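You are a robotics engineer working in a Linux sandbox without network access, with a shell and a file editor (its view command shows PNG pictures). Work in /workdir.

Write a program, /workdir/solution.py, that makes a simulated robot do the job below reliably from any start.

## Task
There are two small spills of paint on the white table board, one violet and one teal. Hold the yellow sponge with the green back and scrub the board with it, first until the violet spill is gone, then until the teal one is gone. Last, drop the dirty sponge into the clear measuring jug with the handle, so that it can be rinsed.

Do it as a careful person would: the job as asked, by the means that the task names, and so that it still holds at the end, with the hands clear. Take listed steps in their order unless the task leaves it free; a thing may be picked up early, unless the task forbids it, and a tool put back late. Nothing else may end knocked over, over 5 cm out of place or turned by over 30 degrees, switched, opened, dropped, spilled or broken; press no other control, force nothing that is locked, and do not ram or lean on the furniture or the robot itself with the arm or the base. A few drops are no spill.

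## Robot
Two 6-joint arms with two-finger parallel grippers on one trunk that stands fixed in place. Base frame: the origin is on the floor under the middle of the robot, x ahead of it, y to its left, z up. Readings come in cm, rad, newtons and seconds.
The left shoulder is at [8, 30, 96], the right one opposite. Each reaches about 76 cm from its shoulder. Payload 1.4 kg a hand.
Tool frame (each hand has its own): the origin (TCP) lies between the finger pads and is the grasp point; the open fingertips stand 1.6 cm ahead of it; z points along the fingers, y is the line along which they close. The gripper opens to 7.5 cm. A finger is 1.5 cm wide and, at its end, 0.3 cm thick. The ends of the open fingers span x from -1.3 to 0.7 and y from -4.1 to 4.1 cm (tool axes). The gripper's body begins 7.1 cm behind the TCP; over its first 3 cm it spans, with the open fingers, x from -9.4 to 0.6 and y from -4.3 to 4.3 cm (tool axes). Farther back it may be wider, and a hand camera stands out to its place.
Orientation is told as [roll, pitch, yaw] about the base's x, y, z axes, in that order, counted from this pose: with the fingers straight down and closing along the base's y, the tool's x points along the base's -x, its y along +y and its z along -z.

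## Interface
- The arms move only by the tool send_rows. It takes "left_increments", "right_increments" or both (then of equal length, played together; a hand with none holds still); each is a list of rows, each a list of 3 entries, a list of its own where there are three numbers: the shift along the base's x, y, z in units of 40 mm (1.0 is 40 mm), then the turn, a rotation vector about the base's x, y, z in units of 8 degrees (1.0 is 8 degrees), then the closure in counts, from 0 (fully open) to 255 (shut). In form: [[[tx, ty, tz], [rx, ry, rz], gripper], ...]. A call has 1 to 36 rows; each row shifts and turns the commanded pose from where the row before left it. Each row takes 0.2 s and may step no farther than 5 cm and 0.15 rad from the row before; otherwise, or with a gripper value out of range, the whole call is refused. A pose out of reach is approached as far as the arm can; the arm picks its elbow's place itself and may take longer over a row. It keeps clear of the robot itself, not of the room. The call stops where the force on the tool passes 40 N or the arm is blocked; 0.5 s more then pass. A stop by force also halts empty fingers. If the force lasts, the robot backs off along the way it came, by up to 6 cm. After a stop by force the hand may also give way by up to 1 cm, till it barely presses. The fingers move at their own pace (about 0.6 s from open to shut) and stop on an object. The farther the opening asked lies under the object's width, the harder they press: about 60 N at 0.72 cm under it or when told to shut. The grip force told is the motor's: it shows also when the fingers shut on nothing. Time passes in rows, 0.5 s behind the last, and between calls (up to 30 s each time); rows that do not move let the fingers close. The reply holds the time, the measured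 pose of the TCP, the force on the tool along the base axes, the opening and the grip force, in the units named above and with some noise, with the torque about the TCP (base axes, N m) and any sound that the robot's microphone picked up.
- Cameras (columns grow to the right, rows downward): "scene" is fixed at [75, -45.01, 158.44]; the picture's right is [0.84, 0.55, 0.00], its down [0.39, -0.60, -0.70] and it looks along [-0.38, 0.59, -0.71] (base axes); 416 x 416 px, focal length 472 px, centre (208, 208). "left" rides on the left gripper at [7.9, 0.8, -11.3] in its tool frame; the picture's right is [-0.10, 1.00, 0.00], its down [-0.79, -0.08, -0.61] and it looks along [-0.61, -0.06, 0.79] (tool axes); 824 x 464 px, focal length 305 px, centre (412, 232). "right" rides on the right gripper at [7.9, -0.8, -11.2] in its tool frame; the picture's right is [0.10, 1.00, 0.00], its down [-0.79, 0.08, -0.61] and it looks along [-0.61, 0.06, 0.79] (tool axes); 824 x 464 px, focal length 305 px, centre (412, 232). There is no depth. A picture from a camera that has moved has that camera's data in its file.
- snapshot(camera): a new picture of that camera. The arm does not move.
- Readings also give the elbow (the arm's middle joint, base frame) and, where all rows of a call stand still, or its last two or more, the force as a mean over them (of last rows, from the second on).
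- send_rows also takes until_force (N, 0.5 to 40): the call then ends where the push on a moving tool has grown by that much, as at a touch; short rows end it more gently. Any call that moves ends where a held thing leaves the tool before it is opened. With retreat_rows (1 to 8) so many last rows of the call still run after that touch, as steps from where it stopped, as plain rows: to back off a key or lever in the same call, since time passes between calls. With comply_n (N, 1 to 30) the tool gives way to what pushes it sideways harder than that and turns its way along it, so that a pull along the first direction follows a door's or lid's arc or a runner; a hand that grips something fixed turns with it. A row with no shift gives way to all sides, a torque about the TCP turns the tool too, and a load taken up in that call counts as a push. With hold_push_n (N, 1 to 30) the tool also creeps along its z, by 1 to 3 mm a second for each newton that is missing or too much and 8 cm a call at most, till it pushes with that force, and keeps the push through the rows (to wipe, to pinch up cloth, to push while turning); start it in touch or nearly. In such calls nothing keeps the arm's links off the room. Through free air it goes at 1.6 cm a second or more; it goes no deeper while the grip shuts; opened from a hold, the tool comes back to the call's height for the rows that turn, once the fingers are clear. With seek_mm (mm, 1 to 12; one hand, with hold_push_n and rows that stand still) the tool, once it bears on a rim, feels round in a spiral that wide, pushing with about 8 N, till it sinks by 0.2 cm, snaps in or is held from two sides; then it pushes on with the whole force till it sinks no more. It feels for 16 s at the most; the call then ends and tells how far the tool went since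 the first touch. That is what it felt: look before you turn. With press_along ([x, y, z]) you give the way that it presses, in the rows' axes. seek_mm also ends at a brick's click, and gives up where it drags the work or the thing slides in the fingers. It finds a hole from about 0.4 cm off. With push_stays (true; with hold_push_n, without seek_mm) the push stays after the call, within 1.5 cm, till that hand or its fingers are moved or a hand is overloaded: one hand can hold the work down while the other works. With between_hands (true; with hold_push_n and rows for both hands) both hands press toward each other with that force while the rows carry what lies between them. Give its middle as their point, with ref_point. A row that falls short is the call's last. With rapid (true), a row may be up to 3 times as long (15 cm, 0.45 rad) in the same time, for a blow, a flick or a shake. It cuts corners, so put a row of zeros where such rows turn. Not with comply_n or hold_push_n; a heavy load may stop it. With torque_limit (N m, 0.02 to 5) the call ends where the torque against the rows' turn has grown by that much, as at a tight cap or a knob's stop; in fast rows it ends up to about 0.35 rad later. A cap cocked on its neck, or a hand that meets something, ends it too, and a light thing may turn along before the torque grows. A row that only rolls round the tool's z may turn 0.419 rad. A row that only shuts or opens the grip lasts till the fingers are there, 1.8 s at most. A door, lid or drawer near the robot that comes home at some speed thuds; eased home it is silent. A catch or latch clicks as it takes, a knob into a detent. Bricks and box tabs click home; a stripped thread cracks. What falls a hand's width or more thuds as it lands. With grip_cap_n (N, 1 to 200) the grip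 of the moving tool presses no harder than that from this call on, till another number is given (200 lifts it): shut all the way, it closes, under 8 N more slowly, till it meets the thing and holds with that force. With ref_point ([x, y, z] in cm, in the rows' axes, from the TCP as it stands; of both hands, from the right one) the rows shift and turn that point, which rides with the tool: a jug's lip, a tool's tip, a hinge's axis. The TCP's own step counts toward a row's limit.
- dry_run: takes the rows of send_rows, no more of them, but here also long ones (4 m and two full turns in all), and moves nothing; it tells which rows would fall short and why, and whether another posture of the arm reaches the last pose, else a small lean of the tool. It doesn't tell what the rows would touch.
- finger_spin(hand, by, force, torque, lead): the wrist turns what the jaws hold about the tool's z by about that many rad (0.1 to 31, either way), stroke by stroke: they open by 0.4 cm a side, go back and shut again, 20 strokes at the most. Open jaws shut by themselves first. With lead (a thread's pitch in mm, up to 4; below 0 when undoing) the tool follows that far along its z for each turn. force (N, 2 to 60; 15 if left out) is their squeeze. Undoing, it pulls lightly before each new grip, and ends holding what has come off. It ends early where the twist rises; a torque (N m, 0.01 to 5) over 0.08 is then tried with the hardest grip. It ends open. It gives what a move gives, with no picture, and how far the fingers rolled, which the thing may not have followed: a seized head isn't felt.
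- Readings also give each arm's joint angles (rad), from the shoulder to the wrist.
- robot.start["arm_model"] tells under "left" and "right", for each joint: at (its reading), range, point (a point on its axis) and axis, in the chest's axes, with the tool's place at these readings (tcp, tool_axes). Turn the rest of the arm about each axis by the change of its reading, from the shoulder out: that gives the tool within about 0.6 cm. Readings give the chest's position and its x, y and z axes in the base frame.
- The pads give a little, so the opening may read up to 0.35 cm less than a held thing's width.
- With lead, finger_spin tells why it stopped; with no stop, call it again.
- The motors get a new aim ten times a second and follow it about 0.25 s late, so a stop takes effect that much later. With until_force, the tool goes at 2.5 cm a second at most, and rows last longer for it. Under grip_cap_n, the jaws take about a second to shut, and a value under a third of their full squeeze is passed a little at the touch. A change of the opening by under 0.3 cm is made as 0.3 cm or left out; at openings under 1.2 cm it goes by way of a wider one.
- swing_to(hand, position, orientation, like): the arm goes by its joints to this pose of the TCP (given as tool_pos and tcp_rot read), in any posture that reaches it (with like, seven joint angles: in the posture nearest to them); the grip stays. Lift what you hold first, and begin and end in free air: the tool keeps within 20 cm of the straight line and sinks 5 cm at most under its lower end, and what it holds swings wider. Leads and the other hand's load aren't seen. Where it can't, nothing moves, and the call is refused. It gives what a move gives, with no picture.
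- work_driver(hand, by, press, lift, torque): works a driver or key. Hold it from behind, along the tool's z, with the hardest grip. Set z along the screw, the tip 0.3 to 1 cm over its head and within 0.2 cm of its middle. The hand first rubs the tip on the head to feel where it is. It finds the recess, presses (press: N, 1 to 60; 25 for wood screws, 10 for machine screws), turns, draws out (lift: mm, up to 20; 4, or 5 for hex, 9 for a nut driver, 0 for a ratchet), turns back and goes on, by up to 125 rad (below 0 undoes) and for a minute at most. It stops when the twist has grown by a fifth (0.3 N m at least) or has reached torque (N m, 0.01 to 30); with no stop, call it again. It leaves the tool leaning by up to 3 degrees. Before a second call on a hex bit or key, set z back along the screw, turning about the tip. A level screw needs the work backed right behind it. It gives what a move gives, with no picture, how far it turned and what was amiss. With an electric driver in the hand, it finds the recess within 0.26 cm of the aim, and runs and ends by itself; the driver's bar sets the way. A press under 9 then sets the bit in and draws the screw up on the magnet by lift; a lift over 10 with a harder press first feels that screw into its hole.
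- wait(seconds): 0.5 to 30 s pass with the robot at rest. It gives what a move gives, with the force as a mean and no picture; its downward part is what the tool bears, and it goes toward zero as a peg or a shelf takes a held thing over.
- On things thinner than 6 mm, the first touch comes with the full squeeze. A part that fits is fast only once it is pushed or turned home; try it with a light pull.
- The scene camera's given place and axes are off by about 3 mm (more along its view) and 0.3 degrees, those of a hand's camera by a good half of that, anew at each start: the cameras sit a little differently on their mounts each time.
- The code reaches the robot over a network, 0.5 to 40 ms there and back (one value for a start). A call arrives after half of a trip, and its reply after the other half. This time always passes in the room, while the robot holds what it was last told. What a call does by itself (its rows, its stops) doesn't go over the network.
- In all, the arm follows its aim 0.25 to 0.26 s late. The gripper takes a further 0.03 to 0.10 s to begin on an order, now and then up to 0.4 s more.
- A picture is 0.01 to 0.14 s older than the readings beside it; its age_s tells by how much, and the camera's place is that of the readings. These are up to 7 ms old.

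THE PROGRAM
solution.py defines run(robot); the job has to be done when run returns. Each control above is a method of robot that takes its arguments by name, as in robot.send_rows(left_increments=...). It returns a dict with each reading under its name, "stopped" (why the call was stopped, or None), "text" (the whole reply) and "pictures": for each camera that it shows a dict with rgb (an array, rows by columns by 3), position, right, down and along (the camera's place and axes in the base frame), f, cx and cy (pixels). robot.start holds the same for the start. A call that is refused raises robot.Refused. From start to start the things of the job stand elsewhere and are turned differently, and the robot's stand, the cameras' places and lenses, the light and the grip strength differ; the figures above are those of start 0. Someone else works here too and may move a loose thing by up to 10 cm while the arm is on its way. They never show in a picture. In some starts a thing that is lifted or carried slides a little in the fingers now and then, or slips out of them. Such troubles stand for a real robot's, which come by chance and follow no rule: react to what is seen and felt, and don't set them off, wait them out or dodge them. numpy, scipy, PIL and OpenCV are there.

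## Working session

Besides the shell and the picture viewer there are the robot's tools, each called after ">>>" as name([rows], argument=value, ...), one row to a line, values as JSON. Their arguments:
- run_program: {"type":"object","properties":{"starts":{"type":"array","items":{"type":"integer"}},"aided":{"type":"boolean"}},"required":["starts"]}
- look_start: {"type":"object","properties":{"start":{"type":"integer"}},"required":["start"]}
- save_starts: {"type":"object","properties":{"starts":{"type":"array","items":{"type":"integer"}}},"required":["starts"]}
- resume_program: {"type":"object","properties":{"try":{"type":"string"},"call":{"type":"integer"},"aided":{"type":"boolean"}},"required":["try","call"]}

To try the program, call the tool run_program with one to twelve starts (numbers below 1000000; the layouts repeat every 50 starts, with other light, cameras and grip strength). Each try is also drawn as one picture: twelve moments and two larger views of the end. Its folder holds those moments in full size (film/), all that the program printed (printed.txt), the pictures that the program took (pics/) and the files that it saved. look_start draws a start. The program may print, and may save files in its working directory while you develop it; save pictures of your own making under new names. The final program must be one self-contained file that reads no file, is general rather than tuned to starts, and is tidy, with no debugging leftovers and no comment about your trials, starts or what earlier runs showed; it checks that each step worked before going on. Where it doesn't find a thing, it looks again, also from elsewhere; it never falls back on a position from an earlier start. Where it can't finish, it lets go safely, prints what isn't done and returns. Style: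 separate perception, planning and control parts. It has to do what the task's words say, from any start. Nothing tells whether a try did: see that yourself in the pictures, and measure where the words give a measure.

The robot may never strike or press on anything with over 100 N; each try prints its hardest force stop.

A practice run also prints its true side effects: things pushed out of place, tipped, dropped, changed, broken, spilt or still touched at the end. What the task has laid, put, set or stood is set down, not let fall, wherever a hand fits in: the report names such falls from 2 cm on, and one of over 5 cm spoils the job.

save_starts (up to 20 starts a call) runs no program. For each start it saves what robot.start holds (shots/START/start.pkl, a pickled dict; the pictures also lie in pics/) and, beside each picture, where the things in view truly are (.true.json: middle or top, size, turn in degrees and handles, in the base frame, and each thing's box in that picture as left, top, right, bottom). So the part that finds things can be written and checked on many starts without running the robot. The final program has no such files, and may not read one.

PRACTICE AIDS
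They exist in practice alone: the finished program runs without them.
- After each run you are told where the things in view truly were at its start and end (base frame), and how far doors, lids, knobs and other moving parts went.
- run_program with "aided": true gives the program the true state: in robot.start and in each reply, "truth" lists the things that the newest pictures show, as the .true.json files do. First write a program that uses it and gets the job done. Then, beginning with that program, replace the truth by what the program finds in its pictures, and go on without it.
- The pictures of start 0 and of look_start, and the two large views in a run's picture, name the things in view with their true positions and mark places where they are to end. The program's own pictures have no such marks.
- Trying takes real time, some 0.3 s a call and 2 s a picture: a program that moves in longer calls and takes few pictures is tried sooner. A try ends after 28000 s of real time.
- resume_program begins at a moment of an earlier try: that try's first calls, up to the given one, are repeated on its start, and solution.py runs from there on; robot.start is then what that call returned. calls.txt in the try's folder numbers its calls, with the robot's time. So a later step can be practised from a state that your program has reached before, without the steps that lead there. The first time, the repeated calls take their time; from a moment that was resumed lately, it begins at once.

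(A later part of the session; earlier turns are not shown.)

```bash
cd /workdir && cat src/d_control.py; cat dev_tail.py; cat build.sh lg.sh
```

```text
# ======================================================================================
# Control
# ======================================================================================

ROW_SHIFT, ROW_TURN, MOST_ROWS = 4.0, deg(8), 36
STILL = (np.zeros(3), np.zeros(3))
PRESS = 1.5             # how far the soft arm is sent beyond the board, for a push of some 5 N
MOST_RUBS, MOST_ROUNDS = 5, 12
LEAST_GRIP = 2.5        # finger force, in N, under which the hand is empty
LOOKOUTS = ((30.0, 42.0, 106.0, 20.0, 45.0),        # x, |y|, z, inward yaw and tilt of a hand
            (34.0, 54.0, 106.0, 20.0, 45.0),
            (38.0, 26.0, 110.0, 15.0, 35.0))


class Rig:
    """The robot with its latest readings, its two arms and its scene camera."""

    def __init__(self, robot):
        self.robot, self.readings = robot, robot.start
        self.arms = [Arm(self, side) for side in ("right", "left")]
        self.scene_pose = camera_pose(robot.start["pictures"]["scene"])

    def picture(self, camera):
        return self.robot.snapshot(camera=camera)["pictures"][camera]

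    def balls(self, viewer=None):
        """Balls round both arms, with room for error except on the arm that is looking."""
        return np.vstack([arm.kinematics.balls(arm.angles, arm.held) + [0, 0, 0, 0.2 if arm is viewer else 1.5]
                          for arm in self.arms])

    def look(self):
        return View(self.picture("scene"), self.scene_pose, self.balls())


class Arm:
    """Moves one arm. Its joints are soft, so every move starts from where it measurably is."""

    def __init__(self, rig, side):
        self.rig, self.side = rig, side
        self.kinematics = Kinematics(rig.readings, side)
        self.opening = OPEN
        self.held = None            # the sponge in tool axes
        self.calibrated = False

    @property
    def angles(self):
        return np.array(self.rig.readings[f"{self.side}_joint angles"])[self.kinematics.joints]

    @property
    def pose(self):
        return self.kinematics.true_pose(self.angles)

    @property
    def feels_sponge(self):
        return self.rig.readings[f"{self.side}_finger_force"] >= LEAST_GRIP

    def view_of(self, picture):
        return View(picture, self.pose @ self.kinematics.camera, self.rig.balls(self))

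    def look(self):
        return self.view_of(self.rig.picture(self.side))

    def send(self, steps):
        closure = round(255 * (1 - self.opening / OPEN))
        rows = [[(shift / ROW_SHIFT).tolist(), (spin / ROW_TURN).tolist(), closure] for shift, spin in steps]
        for first in range(0, len(rows), MOST_ROWS):
            reply = self.rig.robot.send_rows(**{f"{self.side}_increments": rows[first:first + MOST_ROWS]})
            self.rig.readings = reply
            if reply["stopped"]:
                raise Setback(f"the {self.side} arm stopped: {reply['stopped']}")

    def trace(self, waypoints, pace):
        """Make the same moves as lead from the first waypoint on, at most pace cm to a row."""
        poses = [self.kinematics.read_pose(self.kinematics.solve(waypoint)) for waypoint in waypoints]
        path = poses[:1]
        for goal in poses[1:]:
            if goal is poses[-1] or not is_near(path[-1], goal, 0.01, 0.001):
                path += interpolate(path[-1], goal, pace, 0.12)
        self.send([step_between(*pair) for pair in zip(path, path[1:])] + [STILL])

    def follow(self, waypoints, pace=3.0):
        self.trace([self.pose] + waypoints, pace)

    def reach(self, goal, pace=1.0, tolerance=0.25):
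        """Go straight to the goal and make up for what friction leaves of the way."""
        for _ in range(4):
            if is_near(self.pose, goal, tolerance, tolerance * deg(5)):
                break
            self.follow([goal], pace)

    def pinch(self, held):
        """Squeeze the sponge. As it gives way, the robot may report it as lost, so that is felt later."""
        self.held, self.opening = held, pinch_opening(held)
        for _ in range(4):
            with suppress(Setback):
                self.send([STILL] * 4)
                return

    def release(self):
        self.held = None
        if self.opening < OPEN:
            self.opening = OPEN
            self.send([STILL] * 5)

    def touch_down(self, tool, press):
        """Lower the sponge to about this pose, until the arm has given way by press cm."""
        self.reach(moved(tool, UP * 4), tolerance=0.5)
        self.follow([moved(tool, UP * 1.5)], 0.8)
        given = 0.0
        while given < press:
            height = self.pose[2, 3]
            if height < tool[2, 3] - 2.5:
                raise Setback("the board is not felt under the sponge")
            self.send([(-0.5 * UP, np.zeros(3))])
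            given = max(given + 0.5 - (height - self.pose[2, 3]), 0.0)


@dataclass
class Chore:
    """The work on one spill."""
    spill: Spill
    lookout: tuple = (None, None)   # the arm and the pose from which the place is inspected
    before: list = None             # the views from there before any scrubbing
    rubbed: tuple = ()              # the places that were scrubbed so far
    remains: list = None            # what was left at the last inspection
    clean: bool = False


class Job:
    """The steps of the job, what is known of the table, and how far the work has got."""

    def __init__(self, robot):
        self.rig = Rig(robot)
        self.sponge = self.jug = None
        self.sponge_home = None     # where the sponge was found first
        self.chores = {}            # by colour
        self.dirty = list(COLOURS)  # the colours whose turn is not over
        self.rinsing = False        # the sponge lies in the jug

    # ---- Moving about ----

    def planner(self, arm):
        return Planner(arm.kinematics, self.jug)

    def travel(self, arm, goal, over_jug=False):
        if not is_near(arm.pose, goal, 1.5, deg(6)):
            arm.follow(self.planner(arm).route(arm.pose, goal, arm.held, over_jug))

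    def rise(self, arm, height):
        arm.follow([moved(arm.pose, UP * height)], 1.5)

    def park(self, lookout=LOOKOUTS[0]):
        x, y, z, yaw, tilt = lookout
        for arm in self.rig.arms:
            outward = np.sign(arm.kinematics.base[1])
            self.travel(arm, pose(hand_axes(-outward * deg(yaw), deg(tilt)), (x, outward * y, z)))

    # ---- Looking ----

    def sightings(self, arm, view):
        """The bearings of the sponge and the puddles in a hand view, for calibration."""
        known, seen = [], []
        sponge = self.sponge and track_sponge(view, self.sponge)
        if sponge:
            known, seen = list(self.sponge.corners), list(sponge.corners)
        for colour, chore in self.chores.items():
            again = chore.before is None and chore.spill.whole and find_spill(view, colour)
            if again and again.whole and np.linalg.norm(again.centre - chore.spill.centre) < 12:
                known.append(on_board(chore.spill.centre))
                seen.append(on_board(again.centre))
        if not known:
            return []
        return [Sighting(arm.angles, np.array(known), unit(carry(np.linalg.inv(view.frame), seen)))]

    def note_things(self, view):
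        self.sponge = self.sponge or find_sponge(view)
        for colour in self.dirty:
            chore = self.chores.get(colour)
            if chore is None or not (chore.spill.whole or chore.before):
                spill = find_spill(view, colour)
                if spill and (spill.whole or chore is None):
                    self.chores[colour] = Chore(spill)

    def sponge_in_jug(self, views):
        self.jug = find_jug(views) or self.jug
        return is_sponge_in_jug(views, self.jug)

    def follow_jug(self, arm, scene):
        """Look for the jug past the working arm, note it if it was moved, and tell if it was seen."""
        idle = next(other for other in self.rig.arms if other is not arm)
        seen = find_jug([scene, idle.look()], self.jug.axis)
        if seen and np.linalg.norm(seen.axis - self.jug.axis) > 1.2:
            self.jug = seen
        return seen is not None

    def survey(self):
        """Find all things, with the arms out of the way; look from elsewhere for what is missing."""
        self.sponge = None
        for lookout in LOOKOUTS:
            self.park(lookout)
            scene = self.rig.look()
            pictures = {arm: self.rig.picture(arm.side) for arm in self.rig.arms}
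            if not self.dirty and self.sponge_in_jug([scene] + [arm.view_of(pictures[arm]) for arm in pictures]):
                self.rinsing = True
                return
            self.note_things(scene)
            for arm in pictures:
                arm.kinematics.calibrate(self.sightings(arm, arm.view_of(pictures[arm])))
            views = [arm.view_of(pictures[arm]) for arm in pictures]
            for view in views:
                self.note_things(view)
            jug = find_jug([scene] + views)
            self.jug = jug or self.jug
            found = {"sponge": self.sponge, "jug": jug, **{f"{c} spill": self.chores.get(c) for c in self.dirty}}
            missing = [name for name, thing in found.items() if thing is None]
            if not missing:
                if self.sponge_home is None:
                    self.sponge_home = self.sponge.centre[:2]
                return
        raise Setback("cannot find the " + " and the ".join(missing))

    def calibrate(self, arm):
        """Look at the sponge from several sides, and make sure that it lay still meanwhile."""
        sponge, sightings = self.sponge, []
        for tool in self.planner(arm).calibration_poses(sponge):
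            self.travel(arm, tool)
            sightings += self.sightings(arm, arm.look())
        self.survey()
        if np.linalg.norm(self.sponge.corners[:, None] - sponge.corners, axis=2).min(1).max() > 0.8:
            raise Setback("the sponge was moved")
        if len(sightings) < 3:
            raise Setback("the hand camera does not get a good look at the sponge")
        arm.kinematics.calibrate(sightings)
        arm.calibrated = True

    # ---- Holding the sponge ----

    def best_grasp(self, sponge):
        """The arm and the grasp that serve the remaining steps best."""
        options = []
        for arm in self.rig.arms:
            planner, costs = self.planner(arm), {}

            def use(held):
                key = np.ptp(held.corners, axis=0).round(1).tobytes()
                if key not in costs:
                    steps = [planner.scrub(held, self.chores[colour].spill.centre) for colour in self.dirty]
                    steps.append(planner.drop(held))
                    costs[key] = sum(min(step.cost, BARRED / 2 / 3 ** k) for k, step in enumerate(steps))
                return costs[key]

            plan = planner.grasp(sponge, use)
            options.append((plan.cost + 2 * (not arm.calibrated), arm, plan))
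        return min(options, key=lambda option: option[0])

    def pick_up(self):
        _, arm, plan = self.best_grasp(self.sponge)
        while plan.cost < BARRED and not arm.calibrated:
            self.calibrate(arm)
            _, arm, plan = self.best_grasp(self.sponge)
        if plan.cost >= BARRED:
            raise Setback("no hand can get at the sponge")
        sponge = self.close_in(arm, plan)
        arm.pinch(held_in(arm.pose, sponge))
        self.rise(arm, HOVER + 1)
        self.check_hold(arm)
        return arm

    def close_in(self, arm, plan):
        """Bring the open fingers round the sponge, steering by the hand camera."""
        grip, sponge = np.linalg.inv(plan.sponge.frame) @ plan.tool, plan.sponge
        self.travel(arm, backed_off(plan.tool, 10))
        for back, tolerance in ((10, 9.0), (6.5, 1.0), (4, 0.3), (1.8, 0.45), (0, 0.7)):
            for _ in range(4):
                arm.reach(backed_off(sponge.frame @ grip, back), tolerance=0.5 if back > 5 else 0.2)
                sponge = track_sponge(arm.look(), sponge)
                if sponge is None or not is_near(sponge.frame, plan.sponge.frame, 2.5, deg(15)):
                    raise Setback("the sponge is not where it was")
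                if abs((np.linalg.inv(arm.pose) @ sponge.frame @ grip)[1, 3]) < tolerance:
                    break
            else:
                raise Setback("the fingers do not line up with the sponge")
        return sponge

    def check_hold(self, arm):
        """Make sure that the sponge is well in the hand, and follow it where it has slid a little."""
        view = arm.look()
        seen = arm.feels_sponge and track_sponge(view, arm.held.carried(arm.pose), 0.65)
        if not seen:
            raise Setback("the sponge is not properly in the hand")
        held = held_in(arm.pose, seen, forward=-0.55)       # its pinched waist makes it look farther
        if not is_near(held.frame, arm.held.frame, 0.7, deg(10)):
            arm.held = held
        if held.centre[2] - held.half[2] > 0.8 or abs(held.centre[0]) > 2.5:
            raise Setback("the sponge has slid too far in the fingers")
        return view

    def put_down(self, arm):
        """Set the sponge on a free place of the board, from where it can be taken up well."""
        planner, balls = self.planner(arm), hand_balls(arm.held)
        places = [self.sponge_home] + [chore.spill.centre for chore in self.chores.values() if chore.clean]
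        plans = []
        for place, swing in product(places, deg([0, 45, -45, 90, -90])):
            tool = holding_over(arm.held, place, planner.bearing(place) + swing)
            cost = planner.risk(tool, balls, 1.5) + abs(swing)
            if cost < BARRED:
                cost += min(self.best_grasp(arm.held.carried(tool))[0], BARRED) / 2
            plans.append(Plan(cost, tool))
        tool = cheapest(plans).tool
        self.travel(arm, moved(tool, UP * HOVER))
        arm.touch_down(tool, 0.6)

    def let_go(self):
        """Leave both hands open and clear of the board, with the sponge set down."""
        for arm in self.rig.arms:
            if arm.held is not None and arm.feels_sponge:
                with suppress(Setback, self.rig.robot.Refused):
                    self.put_down(arm)
            with suppress(Setback, self.rig.robot.Refused):
                arm.release()
                if arm.pose[2, 3] < RIM_Z + 6:
                    self.rise(arm, 8.0)

    # ---- Scrubbing ----

    def inspect(self, arm, chore):
        """Views of the spill's place by the hand and the scene camera, always from the same pose."""
        site = chore.spill.centre
        if chore.lookout[0] is not arm:
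            ends = [self.sponge_home, self.jug.axis] + [each.spill.centre for each in self.chores.values()]
            places = [site + distance * unit(end - site) for end in ends for distance in (12, 16, 20)
                      if distance < np.linalg.norm(end - site) + 3]
            plan = self.planner(arm).inspection(arm.held, site, places or ends, self.rig.scene_pose[:3, 3])
            chore.lookout = (arm, plan.tool)
        self.travel(arm, chore.lookout[1])
        arm.reach(chore.lookout[1], tolerance=0.5)
        views = [self.check_hold(arm), self.rig.look()]
        self.follow_jug(arm, views[1])
        return views

    def plan_rub(self, arm, place):
        plan = self.planner(arm).scrub(arm.held, place)
        if plan.cost >= BARRED:
            raise Setback("this hold does not reach the paint")
        return plan

    def rub(self, arm, place):
        self.travel(arm, moved(self.plan_rub(arm, place).tool, UP * HOVER))
        self.check_hold(arm)
        plan = self.plan_rub(arm, place)
        arm.touch_down(plan.tool, PRESS)
        arm.trace(spiral(plan), 2.5)
        self.rise(arm, HOVER + PRESS)

    def scrub(self, arm, colour):
        """Scrub the spill, then whatever is left of it, until the board is clean there."""
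        chore = self.chores[colour]
        chore.before = chore.before or self.inspect(arm, chore)
        while not chore.clean and len(chore.rubbed) < MOST_RUBS:
            place = (chore.remains or [chore.spill])[0].centre
            if chore.remains and self.planner(arm).scrub(arm.held, place).cost >= BARRED:
                place = chore.spill.centre
            self.rub(arm, place)
            chore.rubbed += (place,)
            marks, in_sight = find_remains(chore.before, self.inspect(arm, chore), chore.spill, colour, self.jug)
            # A speck that stays as it is under the sponge is an old stain of the board.
            chore.remains = [mark for mark in marks if mark.radius > 0.6 or all(
                np.linalg.norm(mark.centre - earlier) > 1.0 for earlier in chore.rubbed[1:])]
            chore.clean = not chore.remains and in_sight > 0.8
        self.dirty.remove(colour)

    # ---- Dropping the sponge ----

    def drop(self, arm):
        """Hold the sponge into the jug's mouth, wherever the jug stands by then, and let go."""
        for _ in range(6):
            held, jug, plan = arm.held, self.jug, self.planner(arm).drop(arm.held)
            if plan.cost >= BARRED:
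                raise Setback("this hold does not reach the jug")
            high = backed_off(moved(plan.tool, UP * 10), 4)
            self.travel(arm, high, over_jug=True)
            for tool in (high, moved(plan.tool, UP * 4), plan.tool):
                arm.reach(tool, tolerance=1.5 if tool is high else 0.35)
                if tool is not plan.tool:
                    self.check_hold(arm)
                if not self.follow_jug(arm, self.rig.look()):
                    raise Setback("the jug is not where it was")
                if arm.held is not held or self.jug is not jug:
                    break
            else:
                arm.release()
                arm.follow([moved(plan.tool, UP * 4), high], 1.5)
                return
        raise Setback("the sponge and the jug do not line up")

    # ---- The whole job ----

    def advance(self):
        self.survey()
        if not self.rinsing:
            arm = self.pick_up()
            while self.dirty:
                self.scrub(arm, self.dirty[0])
            self.drop(arm)

    def do(self):
        for arm in self.rig.arms:
            self.rise(arm, 14.0)
        for _ in range(MOST_ROUNDS):
            try:
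                self.advance()
            except (Setback, self.rig.robot.Refused) as trouble:
                print(f"Setback: {trouble}")
                self.let_go()
            if self.rinsing:
                return
        with suppress(Setback, self.rig.robot.Refused):
            self.park()


def run(robot):
    job = Job(robot)
    job.do()
    undone = [f"the {colour} spill is not seen to be gone" for colour in COLOURS
              if colour not in job.chores or not job.chores[colour].clean]
    undone += ["the sponge is not seen in the jug"] * (not job.rinsing)
    print("Not done: " + "; ".join(undone) if undone else "Both spills are gone and the sponge is in the jug.")


# ---------------- DEV ----------------
import pickle as _pk, time as _tm, traceback as _tb
np.set_printoptions(precision=2, suppress=True, linewidth=170)
_L = []; _D = {'views': [], 'held': [], 'paint': []}; _S = {'truth': {}, 'n': 0, 'job': None}
def _log(*a):
    _L.append('%5.1f %3d ' % (_S['job'].rig.readings['t'] if _S['job'] else 0, _S['n']) + ' '.join(str(x) for x in a))
    open('log.txt', 'w').write('\n'.join(_L) + '\n')
class _Robot:
    def __init__(s, r): s.r = r; s.start = r.start; s.Refused = r.Refused; s._t(r.start)
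    def _t(s, rep):
        _S['last'] = [t['name'] for t in rep.get('truth', [])]
        for t in rep.get('truth', []): _S['truth'][t['name']] = t
        return rep
    def send_rows(s, **k):
        _S['n'] += 1; rep = s.r.send_rows(**k)
        if rep['stopped']: _log('STOP', rep['stopped'][:90])
        return rep
    def snapshot(s, **k):
        _S['n'] += 1; rep = s._t(s.r.snapshot(**k)); _S['k'] = _S.get('k', -1) + 1; rep['pictures'][k['camera']]['n'] = '%d_%s' % (_S['k'], k['camera']); return rep
def _true(n):
    t = _S['truth'].get(n)
    if t is None: return np.full(3, np.nan)
    if n == 'sponge': return np.array(t['centre'])
    return np.r_[np.array(t['centre'][:2]) - 1.45 * heading(deg(t['yaw']))[:2], t['yaw']]
def _wrap(owner, name, after):
    f = owner[name] if isinstance(owner, dict) else getattr(owner, name)
    def g(*a, **k):
        try: r = f(*a, **k)
        except Setback as e:
            if not getattr(e, 'seen', 0): e.seen = 1; _log('SETBACK in', name, e)
            raise
        try: after(r, *a, **k)
        except Exception: _log('logerr', name, _tb.format_exc()[-300:])
        return r
    if isinstance(owner, dict): owner[name] = g
    else: setattr(owner, name, g)
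def _ypt(T): return np.degrees(Rotation.from_matrix(T[:3, :3] @ np.diag([-1., 1, -1])).as_euler('xyz')[::-1] * [1, -1, 1]).round(0)
def _vi(r, v, p, f, b): v.n = p.get('n'); _D['views'].append((v.n, f, b))
_wrap(View, '__init__', _vi)
_wrap(Job, '__init__', lambda r, j, rb: _S.update(job=j))
_wrap(Job, 'survey', lambda r, j: _log('survey rinsing', j.rinsing, 'sponge', j.sponge and (j.sponge.centre, j.sponge.lie[2]), 'true', _true('sponge'), {c: (s.spill.centre, s.spill.whole) for c, s in j.chores.items()}))
def _fj(r, views, near=None):
    pl = square_grid(r.axis if r else _true('measuring jug')[:2], 2.5, .1).reshape(-1, 2) if r or 'measuring jug' in _S['truth'] else None
    sc = [] if pl is None else [jug_scores(v, pl) for v in views]
    _log('jug', r and (r.axis, np.degrees(r.handles).round().astype(int)[[0, -1]], len(r.handles)), 'true', _true('measuring jug'), [(v.n, round(float(s.max()), 2), pl[s.argmax()].round(1)) for v, s in zip(views, sc)])
_wrap(globals(), 'find_jug', _fj)
_wrap(globals(), 'is_sponge_in_jug', lambda r, vs, j: _log('injug', r, [(v.n, [round(float(np.linalg.norm(np.cross(v.rays(p.middle), on_board(j.axis, 4.5) - v.eye))), 1) for p in [SpongePatch(v, m) for m in blobs(v.sponge_coloured, 25)] if np.linalg.norm(np.cross(v.rays(p.middle), on_board(j.axis, 4.5) - v.eye)) < 9]) for v in vs], 'true', _true('sponge')))
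_wrap(Kinematics, 'calibrate', lambda r, k, s: (_log('calib', k.base[1].round(), [len(x.places) for x in s], np.degrees(k.offsets).round(1), k.shift), _D.update({'sight%d' % k.base[1].round(): [(x.angles, x.places, x.directions) for x in k.sightings]})))
_wrap(Job, 'best_grasp', lambda r, j, s: s is j.sponge and _log('grasp', r[1].side, round(r[0], 1), r[2].tool[:3, 3], _ypt(r[2].tool)))
_wrap(Job, 'close_in', lambda r, j, a, p: _log('closed in', 'err in tool', (np.linalg.inv(a.pose) @ r.frame @ np.linalg.inv(p.sponge.frame) @ p.tool)[:3, 3], 'seen-plan', r.centre - p.sponge.centre, 'seen-true', r.centre - _true('sponge')))
def _ch(r, j, a):
    _log('hold', a.rig.readings[a.side + '_opening'], a.rig.readings[a.side + '_finger_force'], 'held', a.held.centre, 'seen', _S['tr'][0], _S['tr'][1], 'est-true', a.held.carried(a.pose).centre - _true('sponge'), 'tcp', a.pose[:3, 3], _ypt(a.pose))
    _D['held'].append((a.side, a.angles, a.held.centre, _true('sponge')))
_wrap(Job, 'check_hold', _ch)
def _tr(r, v, e, *a):
    if r is None: _log('track none', v.n); return
    T = np.linalg.inv(v.frame @ np.linalg.inv(_S['job'].rig.arms['left' in v.n].kinematics.camera)) @ r.frame
    _S['tr'] = (T[:3, 3], 'pitch %.0f ag %.2f %s' % (np.degrees(np.arctan2(T[2, 0], -T[0, 0])), max(p.agreement(r) for p in green_patches(v)), v.n))
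_wrap(globals(), 'track_sponge', _tr)
_wrap(Arm, 'touch_down', lambda r, a, t, p: _log('down', a.pose[:3, 3] - t[:3, 3], 'F', a.rig.readings[a.side + '_force'], _ypt(t)))
_wrap(globals(), 'spiral', lambda r, p: _log('spiral', p.radii, round(p.cost, 1)))
def _wr(r, b, a, s, c, j): _log('remains', c, [(m.centre, round(m.radius, 2)) for m in r[0]][:5], 'insight %.2f' % r[1], [v.n for v in b + a]); _D['paint'].append((c, s.centre, s.radius, [(v.n, v.frame, v.balls) for v in b + a], (j.axis, j.handles)))
_wrap(globals(), 'find_remains', _wr)
_wrap(Arm, 'release', lambda r, a: a.pose[2, 3] < 100 and _log('release', a.side, a.pose[:3, 3], _ypt(a.pose)))
for _n in ('advance', 'rub', 'drop', 'pick_up', 'calibrate'): _wrap(Job, _n, lambda *a: None)
_run = run
def run(robot):
    try: _run(_Robot(robot))
    except Exception: _log(_tb.format_exc()); raise
    finally: _pk.dump(_D, open('dev.pkl', 'wb'))
#!/bin/sh
cd /workdir; cat src/*.py > perc.py
if [ "$1" = final ]; then cp perc.py solution.py; else cat perc.py dev_tail.py > solution.py; fi
python3 -c "import solution"; wc -l solution.py
#!/bin/sh
# lg.sh run [grep -v pattern]
sed 's/np.float64//g; s/array//g; s/[(]\+\[/[/g; s/\][)]\+/]/g; s/  \+/ /g; s/, /,/g' runs/$1/log.txt | grep -Ev "${2:-^$}" | cut -c1-${3:-200}
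```

```bash
cd /workdir && ./build.sh && ls runs
```

```text
1381 solution.py
002_start2
003_start14
003_start19
003_start2
004_start14
005_start0
006_start4
006_start6
006_start9
```

>>> run_program(starts=[4,7,16,18], aided=true)

```text
start 4: the program ran to its end; ended at 277 s after 169 calls; force stops 0; side effects: none; picture: runs/007_start4/film.png
truly, at the start (base frame, cm): sponge middle [47.6, -8.8, 77.6]; measuring jug middle [47.2, 12.9, 83.2], turned -118.0 degrees; paper towel middle [68.8, 34.0, 76.0], its own corners [[49.1, 32.5, 76.1], [70.3, 14.4, 76.0], [88.4, 35.6, 76.0], [67.2, 53.7, 76.1]], 100% lying open; spirit level middle [70.4, -15.9, 78.6], turned -45.0 degrees; cream grip mat middle [30.3, 61.4, 76.2], turned -35.0 degrees; paint tray middle [26.5, 61.9, 81.1], turned to 0.0 degrees (shut 0.0, open 360.0); dial middle [78.5, 10.6, 80.8], turned to 0.0 degrees (shut 0.0, open 355.0); timer middle [78.5, 10.6, 77.7], turned -45.0 degrees
truly, at the end (base frame, cm): sponge middle [48.0, 14.4, 81.1]; measuring jug middle [47.2, 12.9, 83.2], turned -118.0 degrees; wet bloom painting middle [31.5, 63.5, 83.6], turned -70.0 degrees; paint tray middle [26.5, 61.9, 81.1], turned to 0.0 degrees (shut 0.0, open 360.0); cream grip mat middle [30.3, 61.4, 76.2], turned -35.0 degrees
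truly, parts that move: paint tray turns from 0 (shut) to 360 (open) degrees: 0 at the start, 0 to 0 on the way, 0 at the end; dial turns from 0 (shut) to 355 (open) degrees: 0 at the start, 0 to 0 on the way, 0 at the end; gas knob of the torch turns from 0 (shut) to 90 (open) degrees: 0 at the start, 0 to 0 on the way, 0 at the end; igniter of the torch slides from 0 (shut) to 4 (open) mm: -0 at the start, -0 to -0 on the way, -0 at the end
Setback: the right arm stopped: stopped in row 7 (right hand): the held thing left the tool; the commanded pose is now the measured one
Both spills are gone and the sponge is in the jug.

start 7: the program ran to its end; ended at 197 s after 124 calls; force stops 0; side effects: none; picture: runs/007_start7/film.png
truly, at the start (base frame, cm): sponge middle [49.7, -16.2, 77.6]; measuring jug middle [57.5, 14.7, 83.2], turned 38.0 degrees; paper towel middle [75.8, 41.1, 76.0], its own corners [[56.2, 39.6, 76.1], [77.4, 21.4, 76.0], [95.5, 42.7, 76.0], [74.3, 60.8, 76.1]], 100% lying open; paint tray middle [33.6, 69.0, 81.1], turned to 0.0 degrees (shut 0.0, open 360.0); cream grip mat middle [37.3, 68.5, 76.2], turned -35.0 degrees; spirit level middle [77.4, -8.8, 78.6], turned -45.0 degrees
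truly, at the end (base frame, cm): sponge middle [56.5, 13.9, 80.9]; measuring jug middle [57.5, 14.7, 83.2], turned 38.0 degrees; paint tray middle [33.6, 69.0, 81.1], turned to 0.0 degrees (shut 0.0, open 360.0); wet bloom painting middle [38.5, 70.6, 83.6], turned -70.0 degrees; turntable middle [33.4, 68.7, 77.9], turned -45.0 degrees; cream grip mat middle [37.3, 68.5, 76.2], turned -35.0 degrees
truly, parts that move: paint tray turns from 0 (shut) to 360 (open) degrees: 0 at the start, 0 to 0 on the way, 0 at the end; dial turns from 0 (shut) to 355 (open) degrees: 0 at the start, 0 to 0 on the way, 0 at the end; medium pump slides from 0 (shut) to 13 (open) mm: -0 at the start, -0 to -0 on the way, -0 at the end; gas knob of the torch turns from 0 (shut) to 90 (open) degrees: 0 at the start, 0 to 0 on the way, 0 at the end; igniter of the torch slides from 0 (shut) to 4 (open) mm: -0 at the start, -0 to -0 on the way, -0 at the end
Both spills are gone and the sponge is in the jug.

start 16: the program ran to its end; ended at 185 s after 117 calls; force stops 0; side effects: none; picture: runs/007_start16/film.png
truly, at the start (base frame, cm): sponge middle [51.1, -2.8, 77.6]; measuring jug middle [49.5, 17.5, 83.2], turned -45.0 degrees; paper towel middle [68.8, 41.1, 76.0], its own corners [[49.1, 39.6, 76.1], [70.3, 21.4, 76.0], [88.4, 42.7, 76.0], [67.2, 60.8, 76.1]], 100% lying open; spirit level middle [70.4, -8.8, 78.6], turned -45.0 degrees; cream grip mat middle [30.3, 68.5, 76.2], turned -35.0 degrees; dial middle [78.5, 17.7, 80.8], turned to 0.0 degrees (shut 0.0, open 355.0); paint tray middle [26.5, 69.0, 81.1], turned to 0.0 degrees (shut 0.0, open 360.0); timer middle [78.5, 17.7, 77.7], turned -45.0 degrees
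truly, at the end (base frame, cm): sponge middle [48.8, 18.4, 81.1]; measuring jug middle [49.5, 17.5, 83.2], turned -45.0 degrees; wet bloom painting middle [31.5, 70.6, 83.6], turned -70.0 degrees; paint tray middle [26.5, 69.0, 81.1], turned to 0.0 degrees (shut 0.0, open 360.0); cream grip mat middle [30.3, 68.5, 76.2], turned -35.0 degrees
truly, parts that move: dial turns from 0 (shut) to 355 (open) degrees: 0 at the start, 0 to 0 on the way, 0 at the end; paint tray turns from 0 (shut) to 360 (open) degrees: 0 at the start, 0 to 0 on the way, 0 at the end; medium pump slides from 0 (shut) to 13 (open) mm: -0 at the start, -0 to -0 on the way, -0 at the end; gas knob of the torch turns from 0 (shut) to 90 (open) degrees: 0 at the start, 0 to 0 on the way, 0 at the end; igniter of the torch slides from 0 (shut) to 4 (open) mm: -0 at the start, -0 to -0 on the way, -0 at the end
Both spills are gone and the sponge is in the jug.

start 18: the program ran to its end; ended at 182 s after 110 calls; force stops 0; side effects: none; picture: runs/007_start18/film.png
truly, at the start (base frame, cm): sponge middle [54.1, 0.9, 77.6]; measuring jug middle [58.8, 20.0, 83.2], turned 57.0 degrees; paper towel middle [75.8, 41.1, 76.0], its own corners [[56.2, 39.6, 76.1], [77.4, 21.4, 76.0], [95.5, 42.7, 76.0], [74.3, 60.8, 76.1]], 100% lying open; paint tray middle [33.6, 69.0, 81.1], turned to 0.0 degrees (shut 0.0, open 360.0); cream grip mat middle [37.3, 68.5, 76.2], turned -35.0 degrees; wet bloom painting middle [38.5, 70.6, 83.6], turned -70.0 degrees; spirit level middle [77.4, -8.8, 78.6], turned -45.0 degrees
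truly, at the end (base frame, cm): sponge middle [57.4, 18.2, 81.1]; measuring jug middle [58.8, 20.0, 83.2], turned 57.0 degrees; paint tray middle [33.6, 69.0, 81.1], turned to 0.0 degrees (shut 0.0, open 360.0); wet bloom painting middle [38.5, 70.6, 83.6], turned -70.0 degrees; cream grip mat middle [37.3, 68.5, 76.2], turned -35.0 degrees
truly, parts that move: paint tray turns from 0 (shut) to 360 (open) degrees: 0 at the start, 0 to 0 on the way, 0 at the end; dial turns from 0 (shut) to 355 (open) degrees: 0 at the start, 0 to 0 on the way, 0 at the end; medium pump slides from 0 (shut) to 13 (open) mm: -0 at the start, -0 to -0 on the way, -0 at the end; gas knob of the torch turns from 0 (shut) to 90 (open) degrees: 0 at the start, 0 to 0 on the way, 0 at the end; igniter of the torch slides from 0 (shut) to 4 (open) mm: -0 at the start, -0 to -0 on the way, -0 at the end
Both spills are gone and the sponge is in the jug.
```

```bash
cd /workdir && ./lg.sh 007_start4 'calib|track none' 190
```

```text
 10.2 7 jug [47.41,14.57],[ 24,248],9) true [ 47.88 14.18 -118. ] [('0_scene',0.88,[47.4,14.6],('1_right',0.66,[47.4,14.7],('2_left',0.74,[47.6,14.1]]
 10.2 7 survey rinsing False sponge [47.17,-8.31,77.6 ],[0.,0.,1.] true [47.6 -8.8 77.6] {'violet': [36.4 ,-0.85],True),'teal': [ 54.75,-22.05],True)}
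 10.2 7 grasp right 4.8 [47.17 -8.31 78.4 ] [83. 30. 0.]
 32.9 23 jug [47.51,14.8 ],[ 24,248],8) true [ 47.88 14.18 -118. ] [('9_scene',0.87,[47.5,14.6],('10_right',0.67,[47.5,15. ],('11_left',0.75,[47.6,14.7]]
 32.9 23 survey rinsing False sponge [47.18,-8.3 ,77.6 ],[0.,0.,1.] true [47.6 -8.8 77.6] {'violet': [36.4 ,-0.85],True),'teal': [ 54.75,-22.05],True)}
 32.9 23 grasp right 2.4 [47.18 -8.3 78.4 ] [83. 30. 0.]
 49.2 38 closed in err in tool [ 0.07 -0.08 0. ] seen-plan [ 0.03 -0.31 -0. ] seen-true [-0.38 0.18 -0. ]
 52.7 41 hold 3.31 8.9 held [0.47 0. 1.3 ] seen [0.77 0.12 1.98] pitch 34 ag 0.88 17_right est-true [-0.34 0.47 -0.09] tcp [46.62 -8.79 85.08] [83. 26. 3.]
 55.5 44 hold 3.31 8.7 held [0.47 0. 1.3 ] seen [0.64 0.16 1.88] pitch 31 ag 0.88 18_right est-true [-0.17 0.36 -0.1 ] tcp [ 49.34 -16.16 88.16] [68. 30. -0.]
 55.5 46 jug [47.51,14.61],[240,292],6) true [ 47.88 14.18 -118. ] [('19_scene',0.86,[47.5,14.6],('20_left',0.74,[47.6,14.7]]
 58.7 48 hold 3.31 8.4 held [0.47 0. 1.3 ] seen [0.74 0.14 1.95] pitch 34 ag 0.88 21_right est-true [-0.42 0.55 0.03] tcp [36.39 -1.02 86.19] [44. 31. -0.]
 67.6 58 down [ 0.64 0.78 -0.91] F [-2.5,-2.5,10.3] [44. 30. -0.]
 67.6 58 spiral [4.5 2.25 3. 3.75 4.5 4.5 4.5 4.5 4.5 4.5 4.5 4.5 ] 0.7
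108.5 67 hold 3.34 9.2 held [0.47 0. 1.3 ] seen [0.78 0.13 1.78] pitch 36 ag 0.89 22_right est-true [-0.11 0.5 -0.23] tcp [ 49.5 -16.13 88.03] [68. 30. 0.]
108.5 69 jug [47.41,14.52],[240,248],3) true [ 47.88 14.18 -118. ] [('23_scene',0.86,[47.4,14.5],('24_left',0.77,[47.5,14.7]]
108.5 69 remains violet [] insight 1.00 ['18_right','19_scene','22_right','23_scene']
112.8 72 hold 3.34 9.4 held [0.47 0. 1.3 ] seen [0.86 0.11 1.83] pitch 38 ag 0.89 25_right est-true [-0.17 0.55 -0.04] tcp [41.11 -7.07 87.72] [ 8. 30. -0.]
112.8 74 jug [47.51,14.8 ],[240,248],3) true [ 47.88 14.18 -118. ] [('26_scene',0.87,[47.5,14.8],('27_left',0.77,[47.5,14.7]]
115.6 76 hold 3.34 9.2 held [0.47 0. 1.3 ] seen [0.77 0.12 1.75] pitch 36 ag 0.89 28_right est-true [-0.01 0.47 -0.3 ] tcp [ 54.72 -21.87 86.76] [ 8. 32. 0.]
126.2 88 down [ 0.7 0.1 -1.32] F [-6.1,-0.7,8.4] [ 9. 30. -0.]
126.2 88 spiral [4.5 4.5 4.5 4.5 4.5 4.5 4.5 4.5 4.5 4.5 4.5 4.5] 0.0
161.4 94 STOP stopped in row 7 (right hand): the held thing left the tool; the commanded pose is now the
163.1 94 SETBACK in rub the right arm stopped: stopped in row 7 (right hand): the held thing left the tool; the commanded pose is now the measured one
175.4 102 down [ 0.11 0.09 -0.16] F [0.1,-0.6,3.4] [28. 30. -0.]
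177.2 103 release right [46.98 -8.37 78.39] [28. 30. -0.]
183.1 108 jug [47.51,14.6 ],[24,32],3) true [ 47.88 14.18 -118. ] [('29_scene',0.87,[47.5,14.6],('30_right',0.64,[47.5,14.5],('31_left',0.76,[47.6,14.6]]
183.1 108 survey rinsing False sponge [47.08,-8.37,77.6 ],[0.,0.,1.] true [47.5 -8.9 77.6] {'violet': [36.4 ,-0.85],True),'teal': [ 54.75,-22.05],True)}
183.1 108 grasp right -0.4 [47.08 -8.37 78.4 ] [26. 18. 0.]
199.1 123 closed in err in tool [ 0.16 -0.15 0.04] seen-plan [-0.07 -0.2 0.25] seen-true [-0.49 0.33 0.25]
203.4 126 hold 3.26 8.0 held [0.41 0. 1.4 ] seen [0.55 0.15 2.07] pitch 18 ag 0.88 37_right est-true [-0.17 0.51 0.2 ] tcp [47.06 -8.4 85.56] [26. 15. 1.]
205.8 128 hold 3.26 8.4 held [0.41 0. 1.4 ] seen [0.49 0.16 1.92] pitch 16 ag 0.88 38_right est-true [-0.22 0.39 0.02] tcp [ 54.9 -21.93 87.07] [ 9. 20. 0.]
215.7 139 down [ 0.38 0.06 -0.61] F [-4.1,-0.6,7.8] [ 9. 18. 0.]
215.7 139 spiral [4.5 4.5 4.5 4.5 4.5 4.5 4.5 4.5 4.5 4.5 4.5 4.5] 0.0
256.4 148 hold 3.26 8.5 held [0.41 0. 1.4 ] seen [0.55 0.14 2.1 ] pitch 19 ag 0.87 39_right est-true [-0.34 0.57 0.16] tcp [41.41 -7.07 87.98] [ 8. 30. -1.]
256.4 150 jug [47.51,14.69],[240,292],6) true [ 47.88 14.18 -118. ] [('40_scene',0.86,[47.5,14.7],('41_left',0.75,[47.6,14.6]]
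256.4 150 remains teal [] insight 1.00 ['25_right','26_scene','39_right','40_scene']
260.8 152 hold 3.26 8.0 held [0.41 0. 1.4 ] seen [0.58 0.09 2.11] pitch 21 ag 0.86 42_right est-true [-0.16 0.45 0.07] tcp [ 44.47 10.82 104.66] [-95. 89. 142.]
260.8 154 jug [47.42,14.4 ],[108,348],11) true [ 47.88 14.18 -118. ] [('43_scene',0.88,[47.4,14.4],('44_left',0.74,[47.6,14.5]]
264.5 157 hold 3.26 8.1 held [0.41 0. 1.4 ] seen [0.57 0.11 2.13] pitch 20 ag 0.86 45_right est-true [-0.29 0.51 0.07] tcp [46.95 14.07 97.87] [-138. 90. -175.]
264.5 159 jug [47.52,14.41],[ 24,352],26) true [ 47.88 14.18 -118. ] [('46_scene',0.82,[47.5,14.4],('47_left',0.79,[47.6,14.6]]
267.5 163 jug [47.54,14.49],[ 28,356],31) true [ 47.88 14.18 -118. ] [('48_scene',0.83,[47.5,14.5],('49_left',0.84,[47.7,14.5]]
269.5 164 release right [46.86 14.07 93.65] [114. 90. -67.]
276.6 169 jug [47.51,14.59],[ 24,252],8) true [ 47.88 14.18 -118. ] [('50_scene',0.86,[47.5,14.6],('51_right',0.65,[47.5,14.6],('52_left',0.76,[47.6,14.5]]
276.6 169 injug True [('50_scene',[0.5],('51_right',[3.2,5.6],('52_left',[0.6]] true [48. 14.4 81.1]
276.6 169 survey rinsing True sponge None true [48. 14.4 81.1] {'violet': [36.4 ,-0.85],True),'teal': [ 54.75,-22.05],True)}
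```

View /workdir/runs/007_start4/film.png

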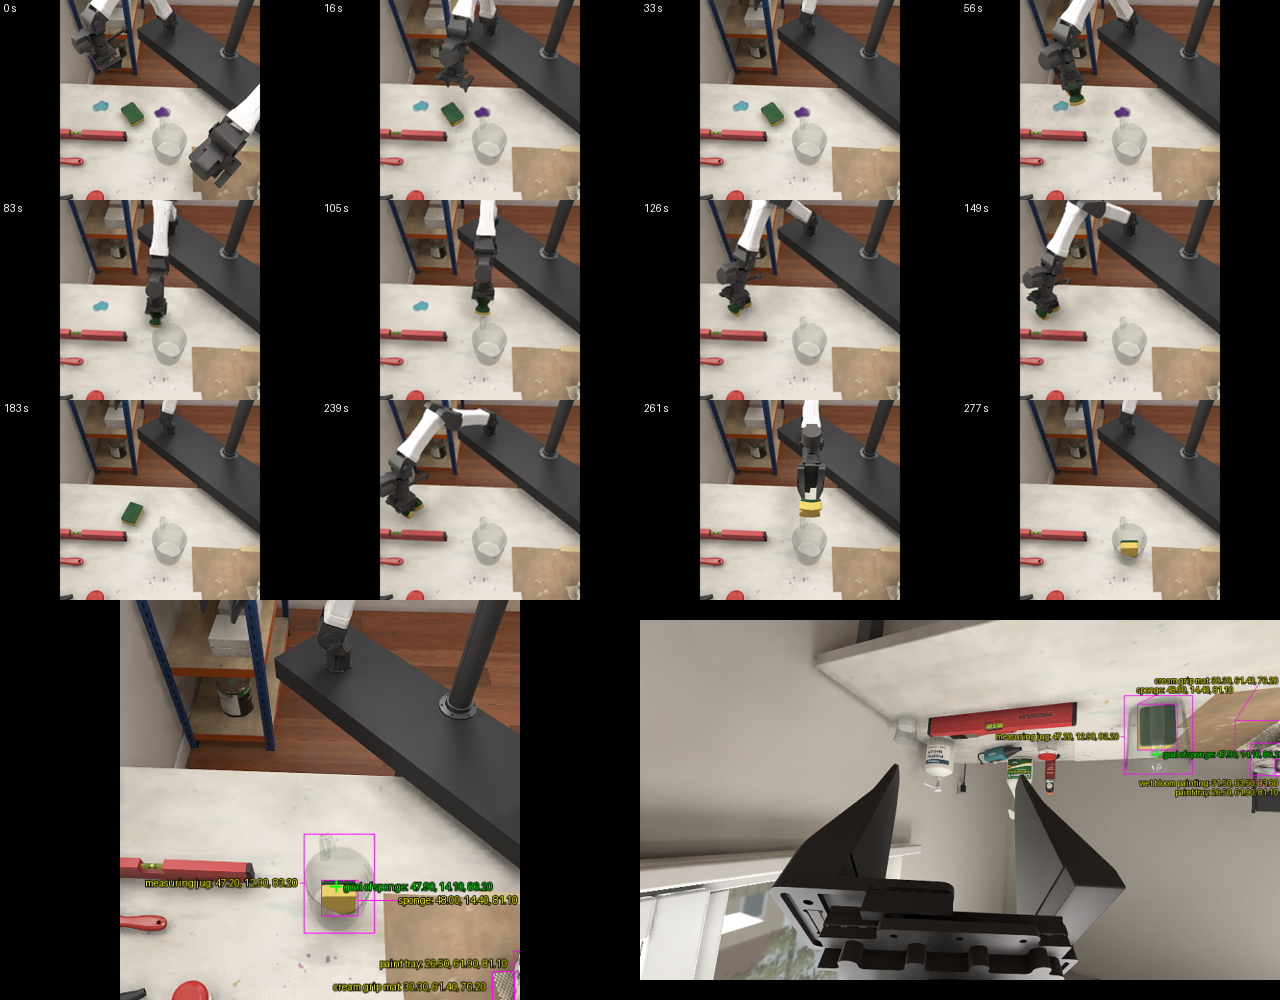

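```bash
cd /workdir && for s in 7 16 18; do echo == $s; ./lg.sh 007_start$s 'calib|track none| jug |survey' 170; done
```

```text
== 7
 10.2 7 grasp right 6.6 [ 49.84 -15.81 78.4 ] [-55. 36. 0.]
 35.6 25 grasp right 4.6 [ 49.85 -15.81 78.4 ] [-55. 36. 0.]
 53.5 41 closed in err in tool [0.32 0.02 0.34] seen-plan [-0.1 -0.16 -0.78] seen-true [ 0.05 0.23 -0.77]
 53.5 42 STOP stopped in row 3 (right hand): the held thing left the tool; the commanded pose is now the
 59.0 45 hold 3.35 9.6 held [0.85 0. 1.53] seen [0.83 0.17 1.57] pitch 39 ag 0.90 18_right est-true [ 0.14 0.05 -0.89] tcp [ 49.73 -16.32 85.16] [-54. 30. -0.]
 65.2 49 hold 3.35 9.6 held [0.85 0. 1.53] seen [0.79 0.17 1.55] pitch 39 ag 0.90 19_right est-true [ 0.34 0.67 -0.87] tcp [ 48.77 -13.71 88.15] [46. 42. -0.]
 68.0 53 hold 3.35 9.4 held [0.85 0. 1.53] seen [0.69 0.12 1.47] pitch 36 ag 0.90 22_right est-true [ 0.44 0.75 -0.61] tcp [43.75 5.76 86.1 ] [44. 42. 0.]
 77.7 64 down [ 0.69 0.7 -1.36] F [-3.7,-3.7,7.1] [43. 42. -0.]
 77.7 64 spiral [3.75 2.25 2.25 4.5 4.5 4.5 4.5 4.5 4.5 4.5 4.5 4.5 ] 0.9
119.5 74 hold 3.28 10.2 held [0.85 0. 1.53] seen [0.7 0.16 1.49] pitch 37 ag 0.90 23_right est-true [ 0.48 0.59 -0.75] tcp [ 49. -13.51 88.75] [46. 43. -0.]
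119.5 76 remains violet [] insight 1.00 ['19_right','20_scene','23_right','24_scene']
123.3 79 hold 3.28 9.9 held [0.85 0. 1.53] seen [0.73 0.15 1.53] pitch 37 ag 0.90 26_right est-true [ 0.52 0.45 -0.75] tcp [48.94 -0.12 88.36] [10. 42. -0.]
126.2 83 hold 3.28 9.7 held [0.85 0. 1.53] seen [0.76 0.2 1.5 ] pitch 38 ag 0.90 29_right est-true [ 0.54 0.38 -0.8 ] tcp [ 62.25 -15.21 86.61] [14. 42. -0.]
136.2 94 down [ 0.93 0.39 -1.35] F [-4.1,-1.3,6.4] [15. 42. -0.]
136.2 94 spiral [4.5 4.5 4.5 4.5 4.5 4.5 4.5 4.5 4.5 4.5 4.5 4.5] 0.0
177.3 103 hold 3.28 9.9 held [0.85 0. 1.53] seen [0.74 0.16 1.58] pitch 38 ag 0.89 30_right est-true [ 0.59 0.35 -0.65] tcp [48.9 -0.21 88.46] [10. 42. -0.]
177.3 105 remains teal [] insight 1.00 ['26_right','27_scene','30_right','31_scene']
181.1 107 hold 3.28 10.2 held [0.85 0. 1.53] seen [1.07 0.13 1.7 ] pitch 45 ag 0.86 33_right est-true [0.98 0.7 0. ] tcp [ 53.32 11.1 104.65] [-56. 89. 96.]
184.8 112 hold 3.28 9.8 held [0.85 0. 1.53] seen [1.03 0.13 1.66] pitch 44 ag 0.87 36_right est-true [1. 0.75 0.14] tcp [56.43 13.94 98.07] [-164. 89. -155.]
189.9 119 release right [56.47 13.8 93.97] [ 180. 90. -139.]
197.3 124 injug True [('41_scene',[1.1],('42_right',[0.8],('43_left',[1.4]] true [56.5 13.9 80.9]
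== 16
 10.1 7 grasp right 3.8 [51.9 -2.53 78.4 ] [118. 24. -5.]
 28.8 19 grasp right 1.8 [51.9 -2.53 78.4 ] [118. 24. -5.]
 48.5 39 closed in err in tool [0.09 0.12 0.07] seen-plan [-0.01 -0.05 0.18] seen-true [0.79 0.21 0.18]
 52.2 42 hold 3.38 9.6 held [0.42 0. 1.4 ] seen [0.52 0.06 1.63] pitch 24 ag 0.90 16_right est-true [ 0.43 0.39 -0.27] tcp [51.73 -2.6 85.08] [118. 23. -4.]
 56.6 45 hold 3.38 9.3 held [0.42 0. 1.4 ] seen [0.49 0.18 1.46] pitch 22 ag 0.90 17_right est-true [ 0.95 0.25 -0.19] tcp [51. -9.2 88.35] [50. 25. -1.]
 59.3 49 hold 3.38 9.6 held [0.42 0. 1.4 ] seen [0.49 0.16 1.41] pitch 22 ag 0.90 20_right est-true [ 0.87 0.44 -0.21] tcp [37.63 5.69 86.83] [48. 25. -0.]
 69.0 60 down [ 0.45 0.09 -0.88] F [-6.3,-6.1,9.3] [49. 24. 0.]
 69.0 60 spiral [4.5 3. 3. 3.75 4.5 4.5 4.5 4.5 4.5 4.5 4.5 4.5 ] 0.4
109.8 69 hold 3.38 9.5 held [0.42 0. 1.4 ] seen [0.64 0.18 1.58] pitch 28 ag 0.90 21_right est-true [ 0.94 0.32 -0.25] tcp [50.62 -9.23 88.09] [50. 24. 0.]
109.8 71 remains violet [] insight 1.00 ['17_right','18_scene','21_right','22_scene']
113.3 74 hold 3.38 9.9 held [0.42 0. 1.4 ] seen [0.52 0.17 1.41] pitch 25 ag 0.90 24_right est-true [ 1.03 0.36 -0.29] tcp [42.85 -0.18 87.75] [14. 24. -0.]
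116.0 78 hold 3.38 10.2 held [0.42 0. 1.4 ] seen [0.58 0.15 1.53] pitch 26 ag 0.90 27_right est-true [ 1.08 0.26 -0.19] tcp [ 55.86 -14.9 87.15] [16. 26. 0.]
125.0 88 down [ 0.53 -0.06 -0.82] F [-1.9,-0.3,5.9] [17. 24. -0.]
125.0 88 spiral [4.5 4.5 4.5 4.5 4.5 4.5 4.5 4.5 4.5 4.5 4.5 4.5] 0.0
164.6 96 hold 3.38 9.3 held [0.42 0. 1.4 ] seen [0.56 0.12 1.56] pitch 26 ag 0.90 28_right est-true [ 0.95 0.32 -0.26] tcp [42.96 -0.12 88.29] [14. 24. -0.]
164.6 98 remains teal [] insight 1.00 ['24_right','25_scene','28_right','29_scene']
168.7 100 hold 3.38 9.2 held [0.42 0. 1.4 ] seen [0.69 0.16 1.67] pitch 29 ag 0.90 31_right est-true [0.98 0.69 0.28] tcp [ 46.44 15.34 105.17] [-99. 89. 147.]
172.6 105 hold 3.38 9.4 held [0.42 0. 1.4 ] seen [0.67 0.19 1.6 ] pitch 29 ag 0.90 34_right est-true [0.95 0.77 0.34] tcp [48.83 18.42 97.75] [-179. 90. -132.]
177.4 112 release right [48.8 18.48 93.8 ] [-134. 89. -177.]
184.9 117 injug True [('39_scene',[1.6],('40_right',[0.7],('41_left',[0.4]] true [48.8 18.4 81.1]
== 18
 10.2 7 grasp right 3.9 [54.25 1.42 78.4 ] [31. 30. -0.]
 29.8 19 grasp right 1.5 [54.25 1.41 78.4 ] [31. 30. -0.]
 43.2 30 closed in err in tool [ 0.18 -0.28 -0.01] seen-plan [-0.18 -0.64 0.13] seen-true [-0.04 -0.12 0.13]
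 43.2 31 STOP stopped in row 2 (right hand): the held thing left the tool; the commanded pose is now the
 47.6 34 hold 3.12 9.8 held [0.58 0. 1.28] seen [0.7 0.15 1.7 ] pitch 29 ag 0.88 15_right est-true [0.36 0.04 0.16] tcp [54.1 1.09 85.86] [31. 28. 1.]
 49.5 36 hold 3.12 9.1 held [0.58 0. 1.28] seen [0.8 0.14 1.83] pitch 31 ag 0.88 16_right est-true [0.2 0.08 0.1 ] tcp [54.42 -5.75 88.4 ] [51. 31. 1.]
 52.1 40 hold 3.12 10.4 held [0.58 0. 1.28] seen [0.79 0.14 1.79] pitch 30 ag 0.88 19_right est-true [0.19 0.34 0.13] tcp [43.68 6.05 86.03] [44. 30. -0.]
 62.5 51 down [ 0.39 0.52 -0.54] F [-2.2,-1.4,6.7] [44. 30. 0.]
 62.5 51 spiral [4.5 4.5 4.5 4.5 4.5 4.5 4.5 4.5 4.5 4.5 4.5 4.5] 0.0
103.3 60 hold 3.12 9.6 held [0.58 0. 1.28] seen [0.82 0.18 1.9 ] pitch 32 ag 0.89 20_right est-true [ 0.24 0.1 -0.03] tcp [54.45 -5.82 88.36] [52. 31. 0.]
103.3 62 remains violet [] insight 1.00 ['16_right','17_scene','20_right','21_scene']
109.4 67 hold 3.12 9.6 held [0.58 0. 1.28] seen [0.77 0.18 1.84] pitch 30 ag 0.88 23_right est-true [0.2 0.27 0.06] tcp [49.26 -0.05 88.26] [ 9. 31. 0.]
112.2 71 hold 3.12 9.6 held [0.58 0. 1.28] seen [0.76 0.14 1.82] pitch 30 ag 0.88 26_right est-true [ 0.15 0.01 -0.07] tcp [ 62.19 -14.84 87.13] [14. 31. 0.]
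121.5 81 down [ 0.63 0.17 -0.62] F [-6.1,-1.6,6.4] [15. 30. 0.]
121.5 81 spiral [3.75 3.75 4.5 4.5 4.5 4.5 4.5 4.5 4.5 4.5 4.5 4.5 ] 0.1
162.4 90 hold 3.12 9.6 held [0.58 0. 1.28] seen [0.74 0.18 1.9 ] pitch 31 ag 0.88 27_right est-true [0.16 0.24 0.13] tcp [49.12 -0.17 88.12] [10. 30. -0.]
162.4 92 remains teal [] insight 1.00 ['23_right','24_scene','27_right','28_scene']
166.5 94 hold 3.12 10.0 held [0.58 0. 1.28] seen [1.02 0.05 2.11] pitch 37 ag 0.86 30_right est-true [0.22 0.11 0.31] tcp [ 54.89 16.03 104.3 ] [-37. 89. 81.]
169.2 98 hold 3.12 9.6 held [0.58 0. 1.28] seen [1.03 0.06 2.12] pitch 38 ag 0.86 33_right est-true [0.15 0.15 0.34] tcp [57.73 19.27 97.92] [-78. 90. 121.]
174.3 105 release right [57.71 19.24 93.9 ] [-150. 90. -166.]
182.0 110 injug True [('38_scene',[3.1],('39_right',[1.1],('40_left',[1.0]] true [57.4 18.2 81.1]
```

```bash
cd /workdir && grep -n "left the tool" -r runs/*/calls.txt | cut -c1-200 | head -20; sed -n 88,96p runs/007_start4/calls.txt | cut -c1-400; ls runs/007_start4 runs/007_start4/film
```

```text
88 126.2 s send_rows
89 133.9 s send_rows
90 141.7 s send_rows
91 149.4 s send_rows
92 157.1 s send_rows
93 161.4 s send_rows
94 163.1 s send_rows
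95 168.6 s send_rows
96 169.9 s send_rows
runs/007_start4:
calls.txt
dev.pkl
film
film.png
log.txt
pics
printed.txt
solution.py

runs/007_start4/film:
00_0s.png
01_16s.png
02_33s.png
03_56s.png
04_83s.png
05_105s.png
06_126s.png
07_149s.png
08_183s.png
09_239s.png
10_261s.png
11_277s.png
```

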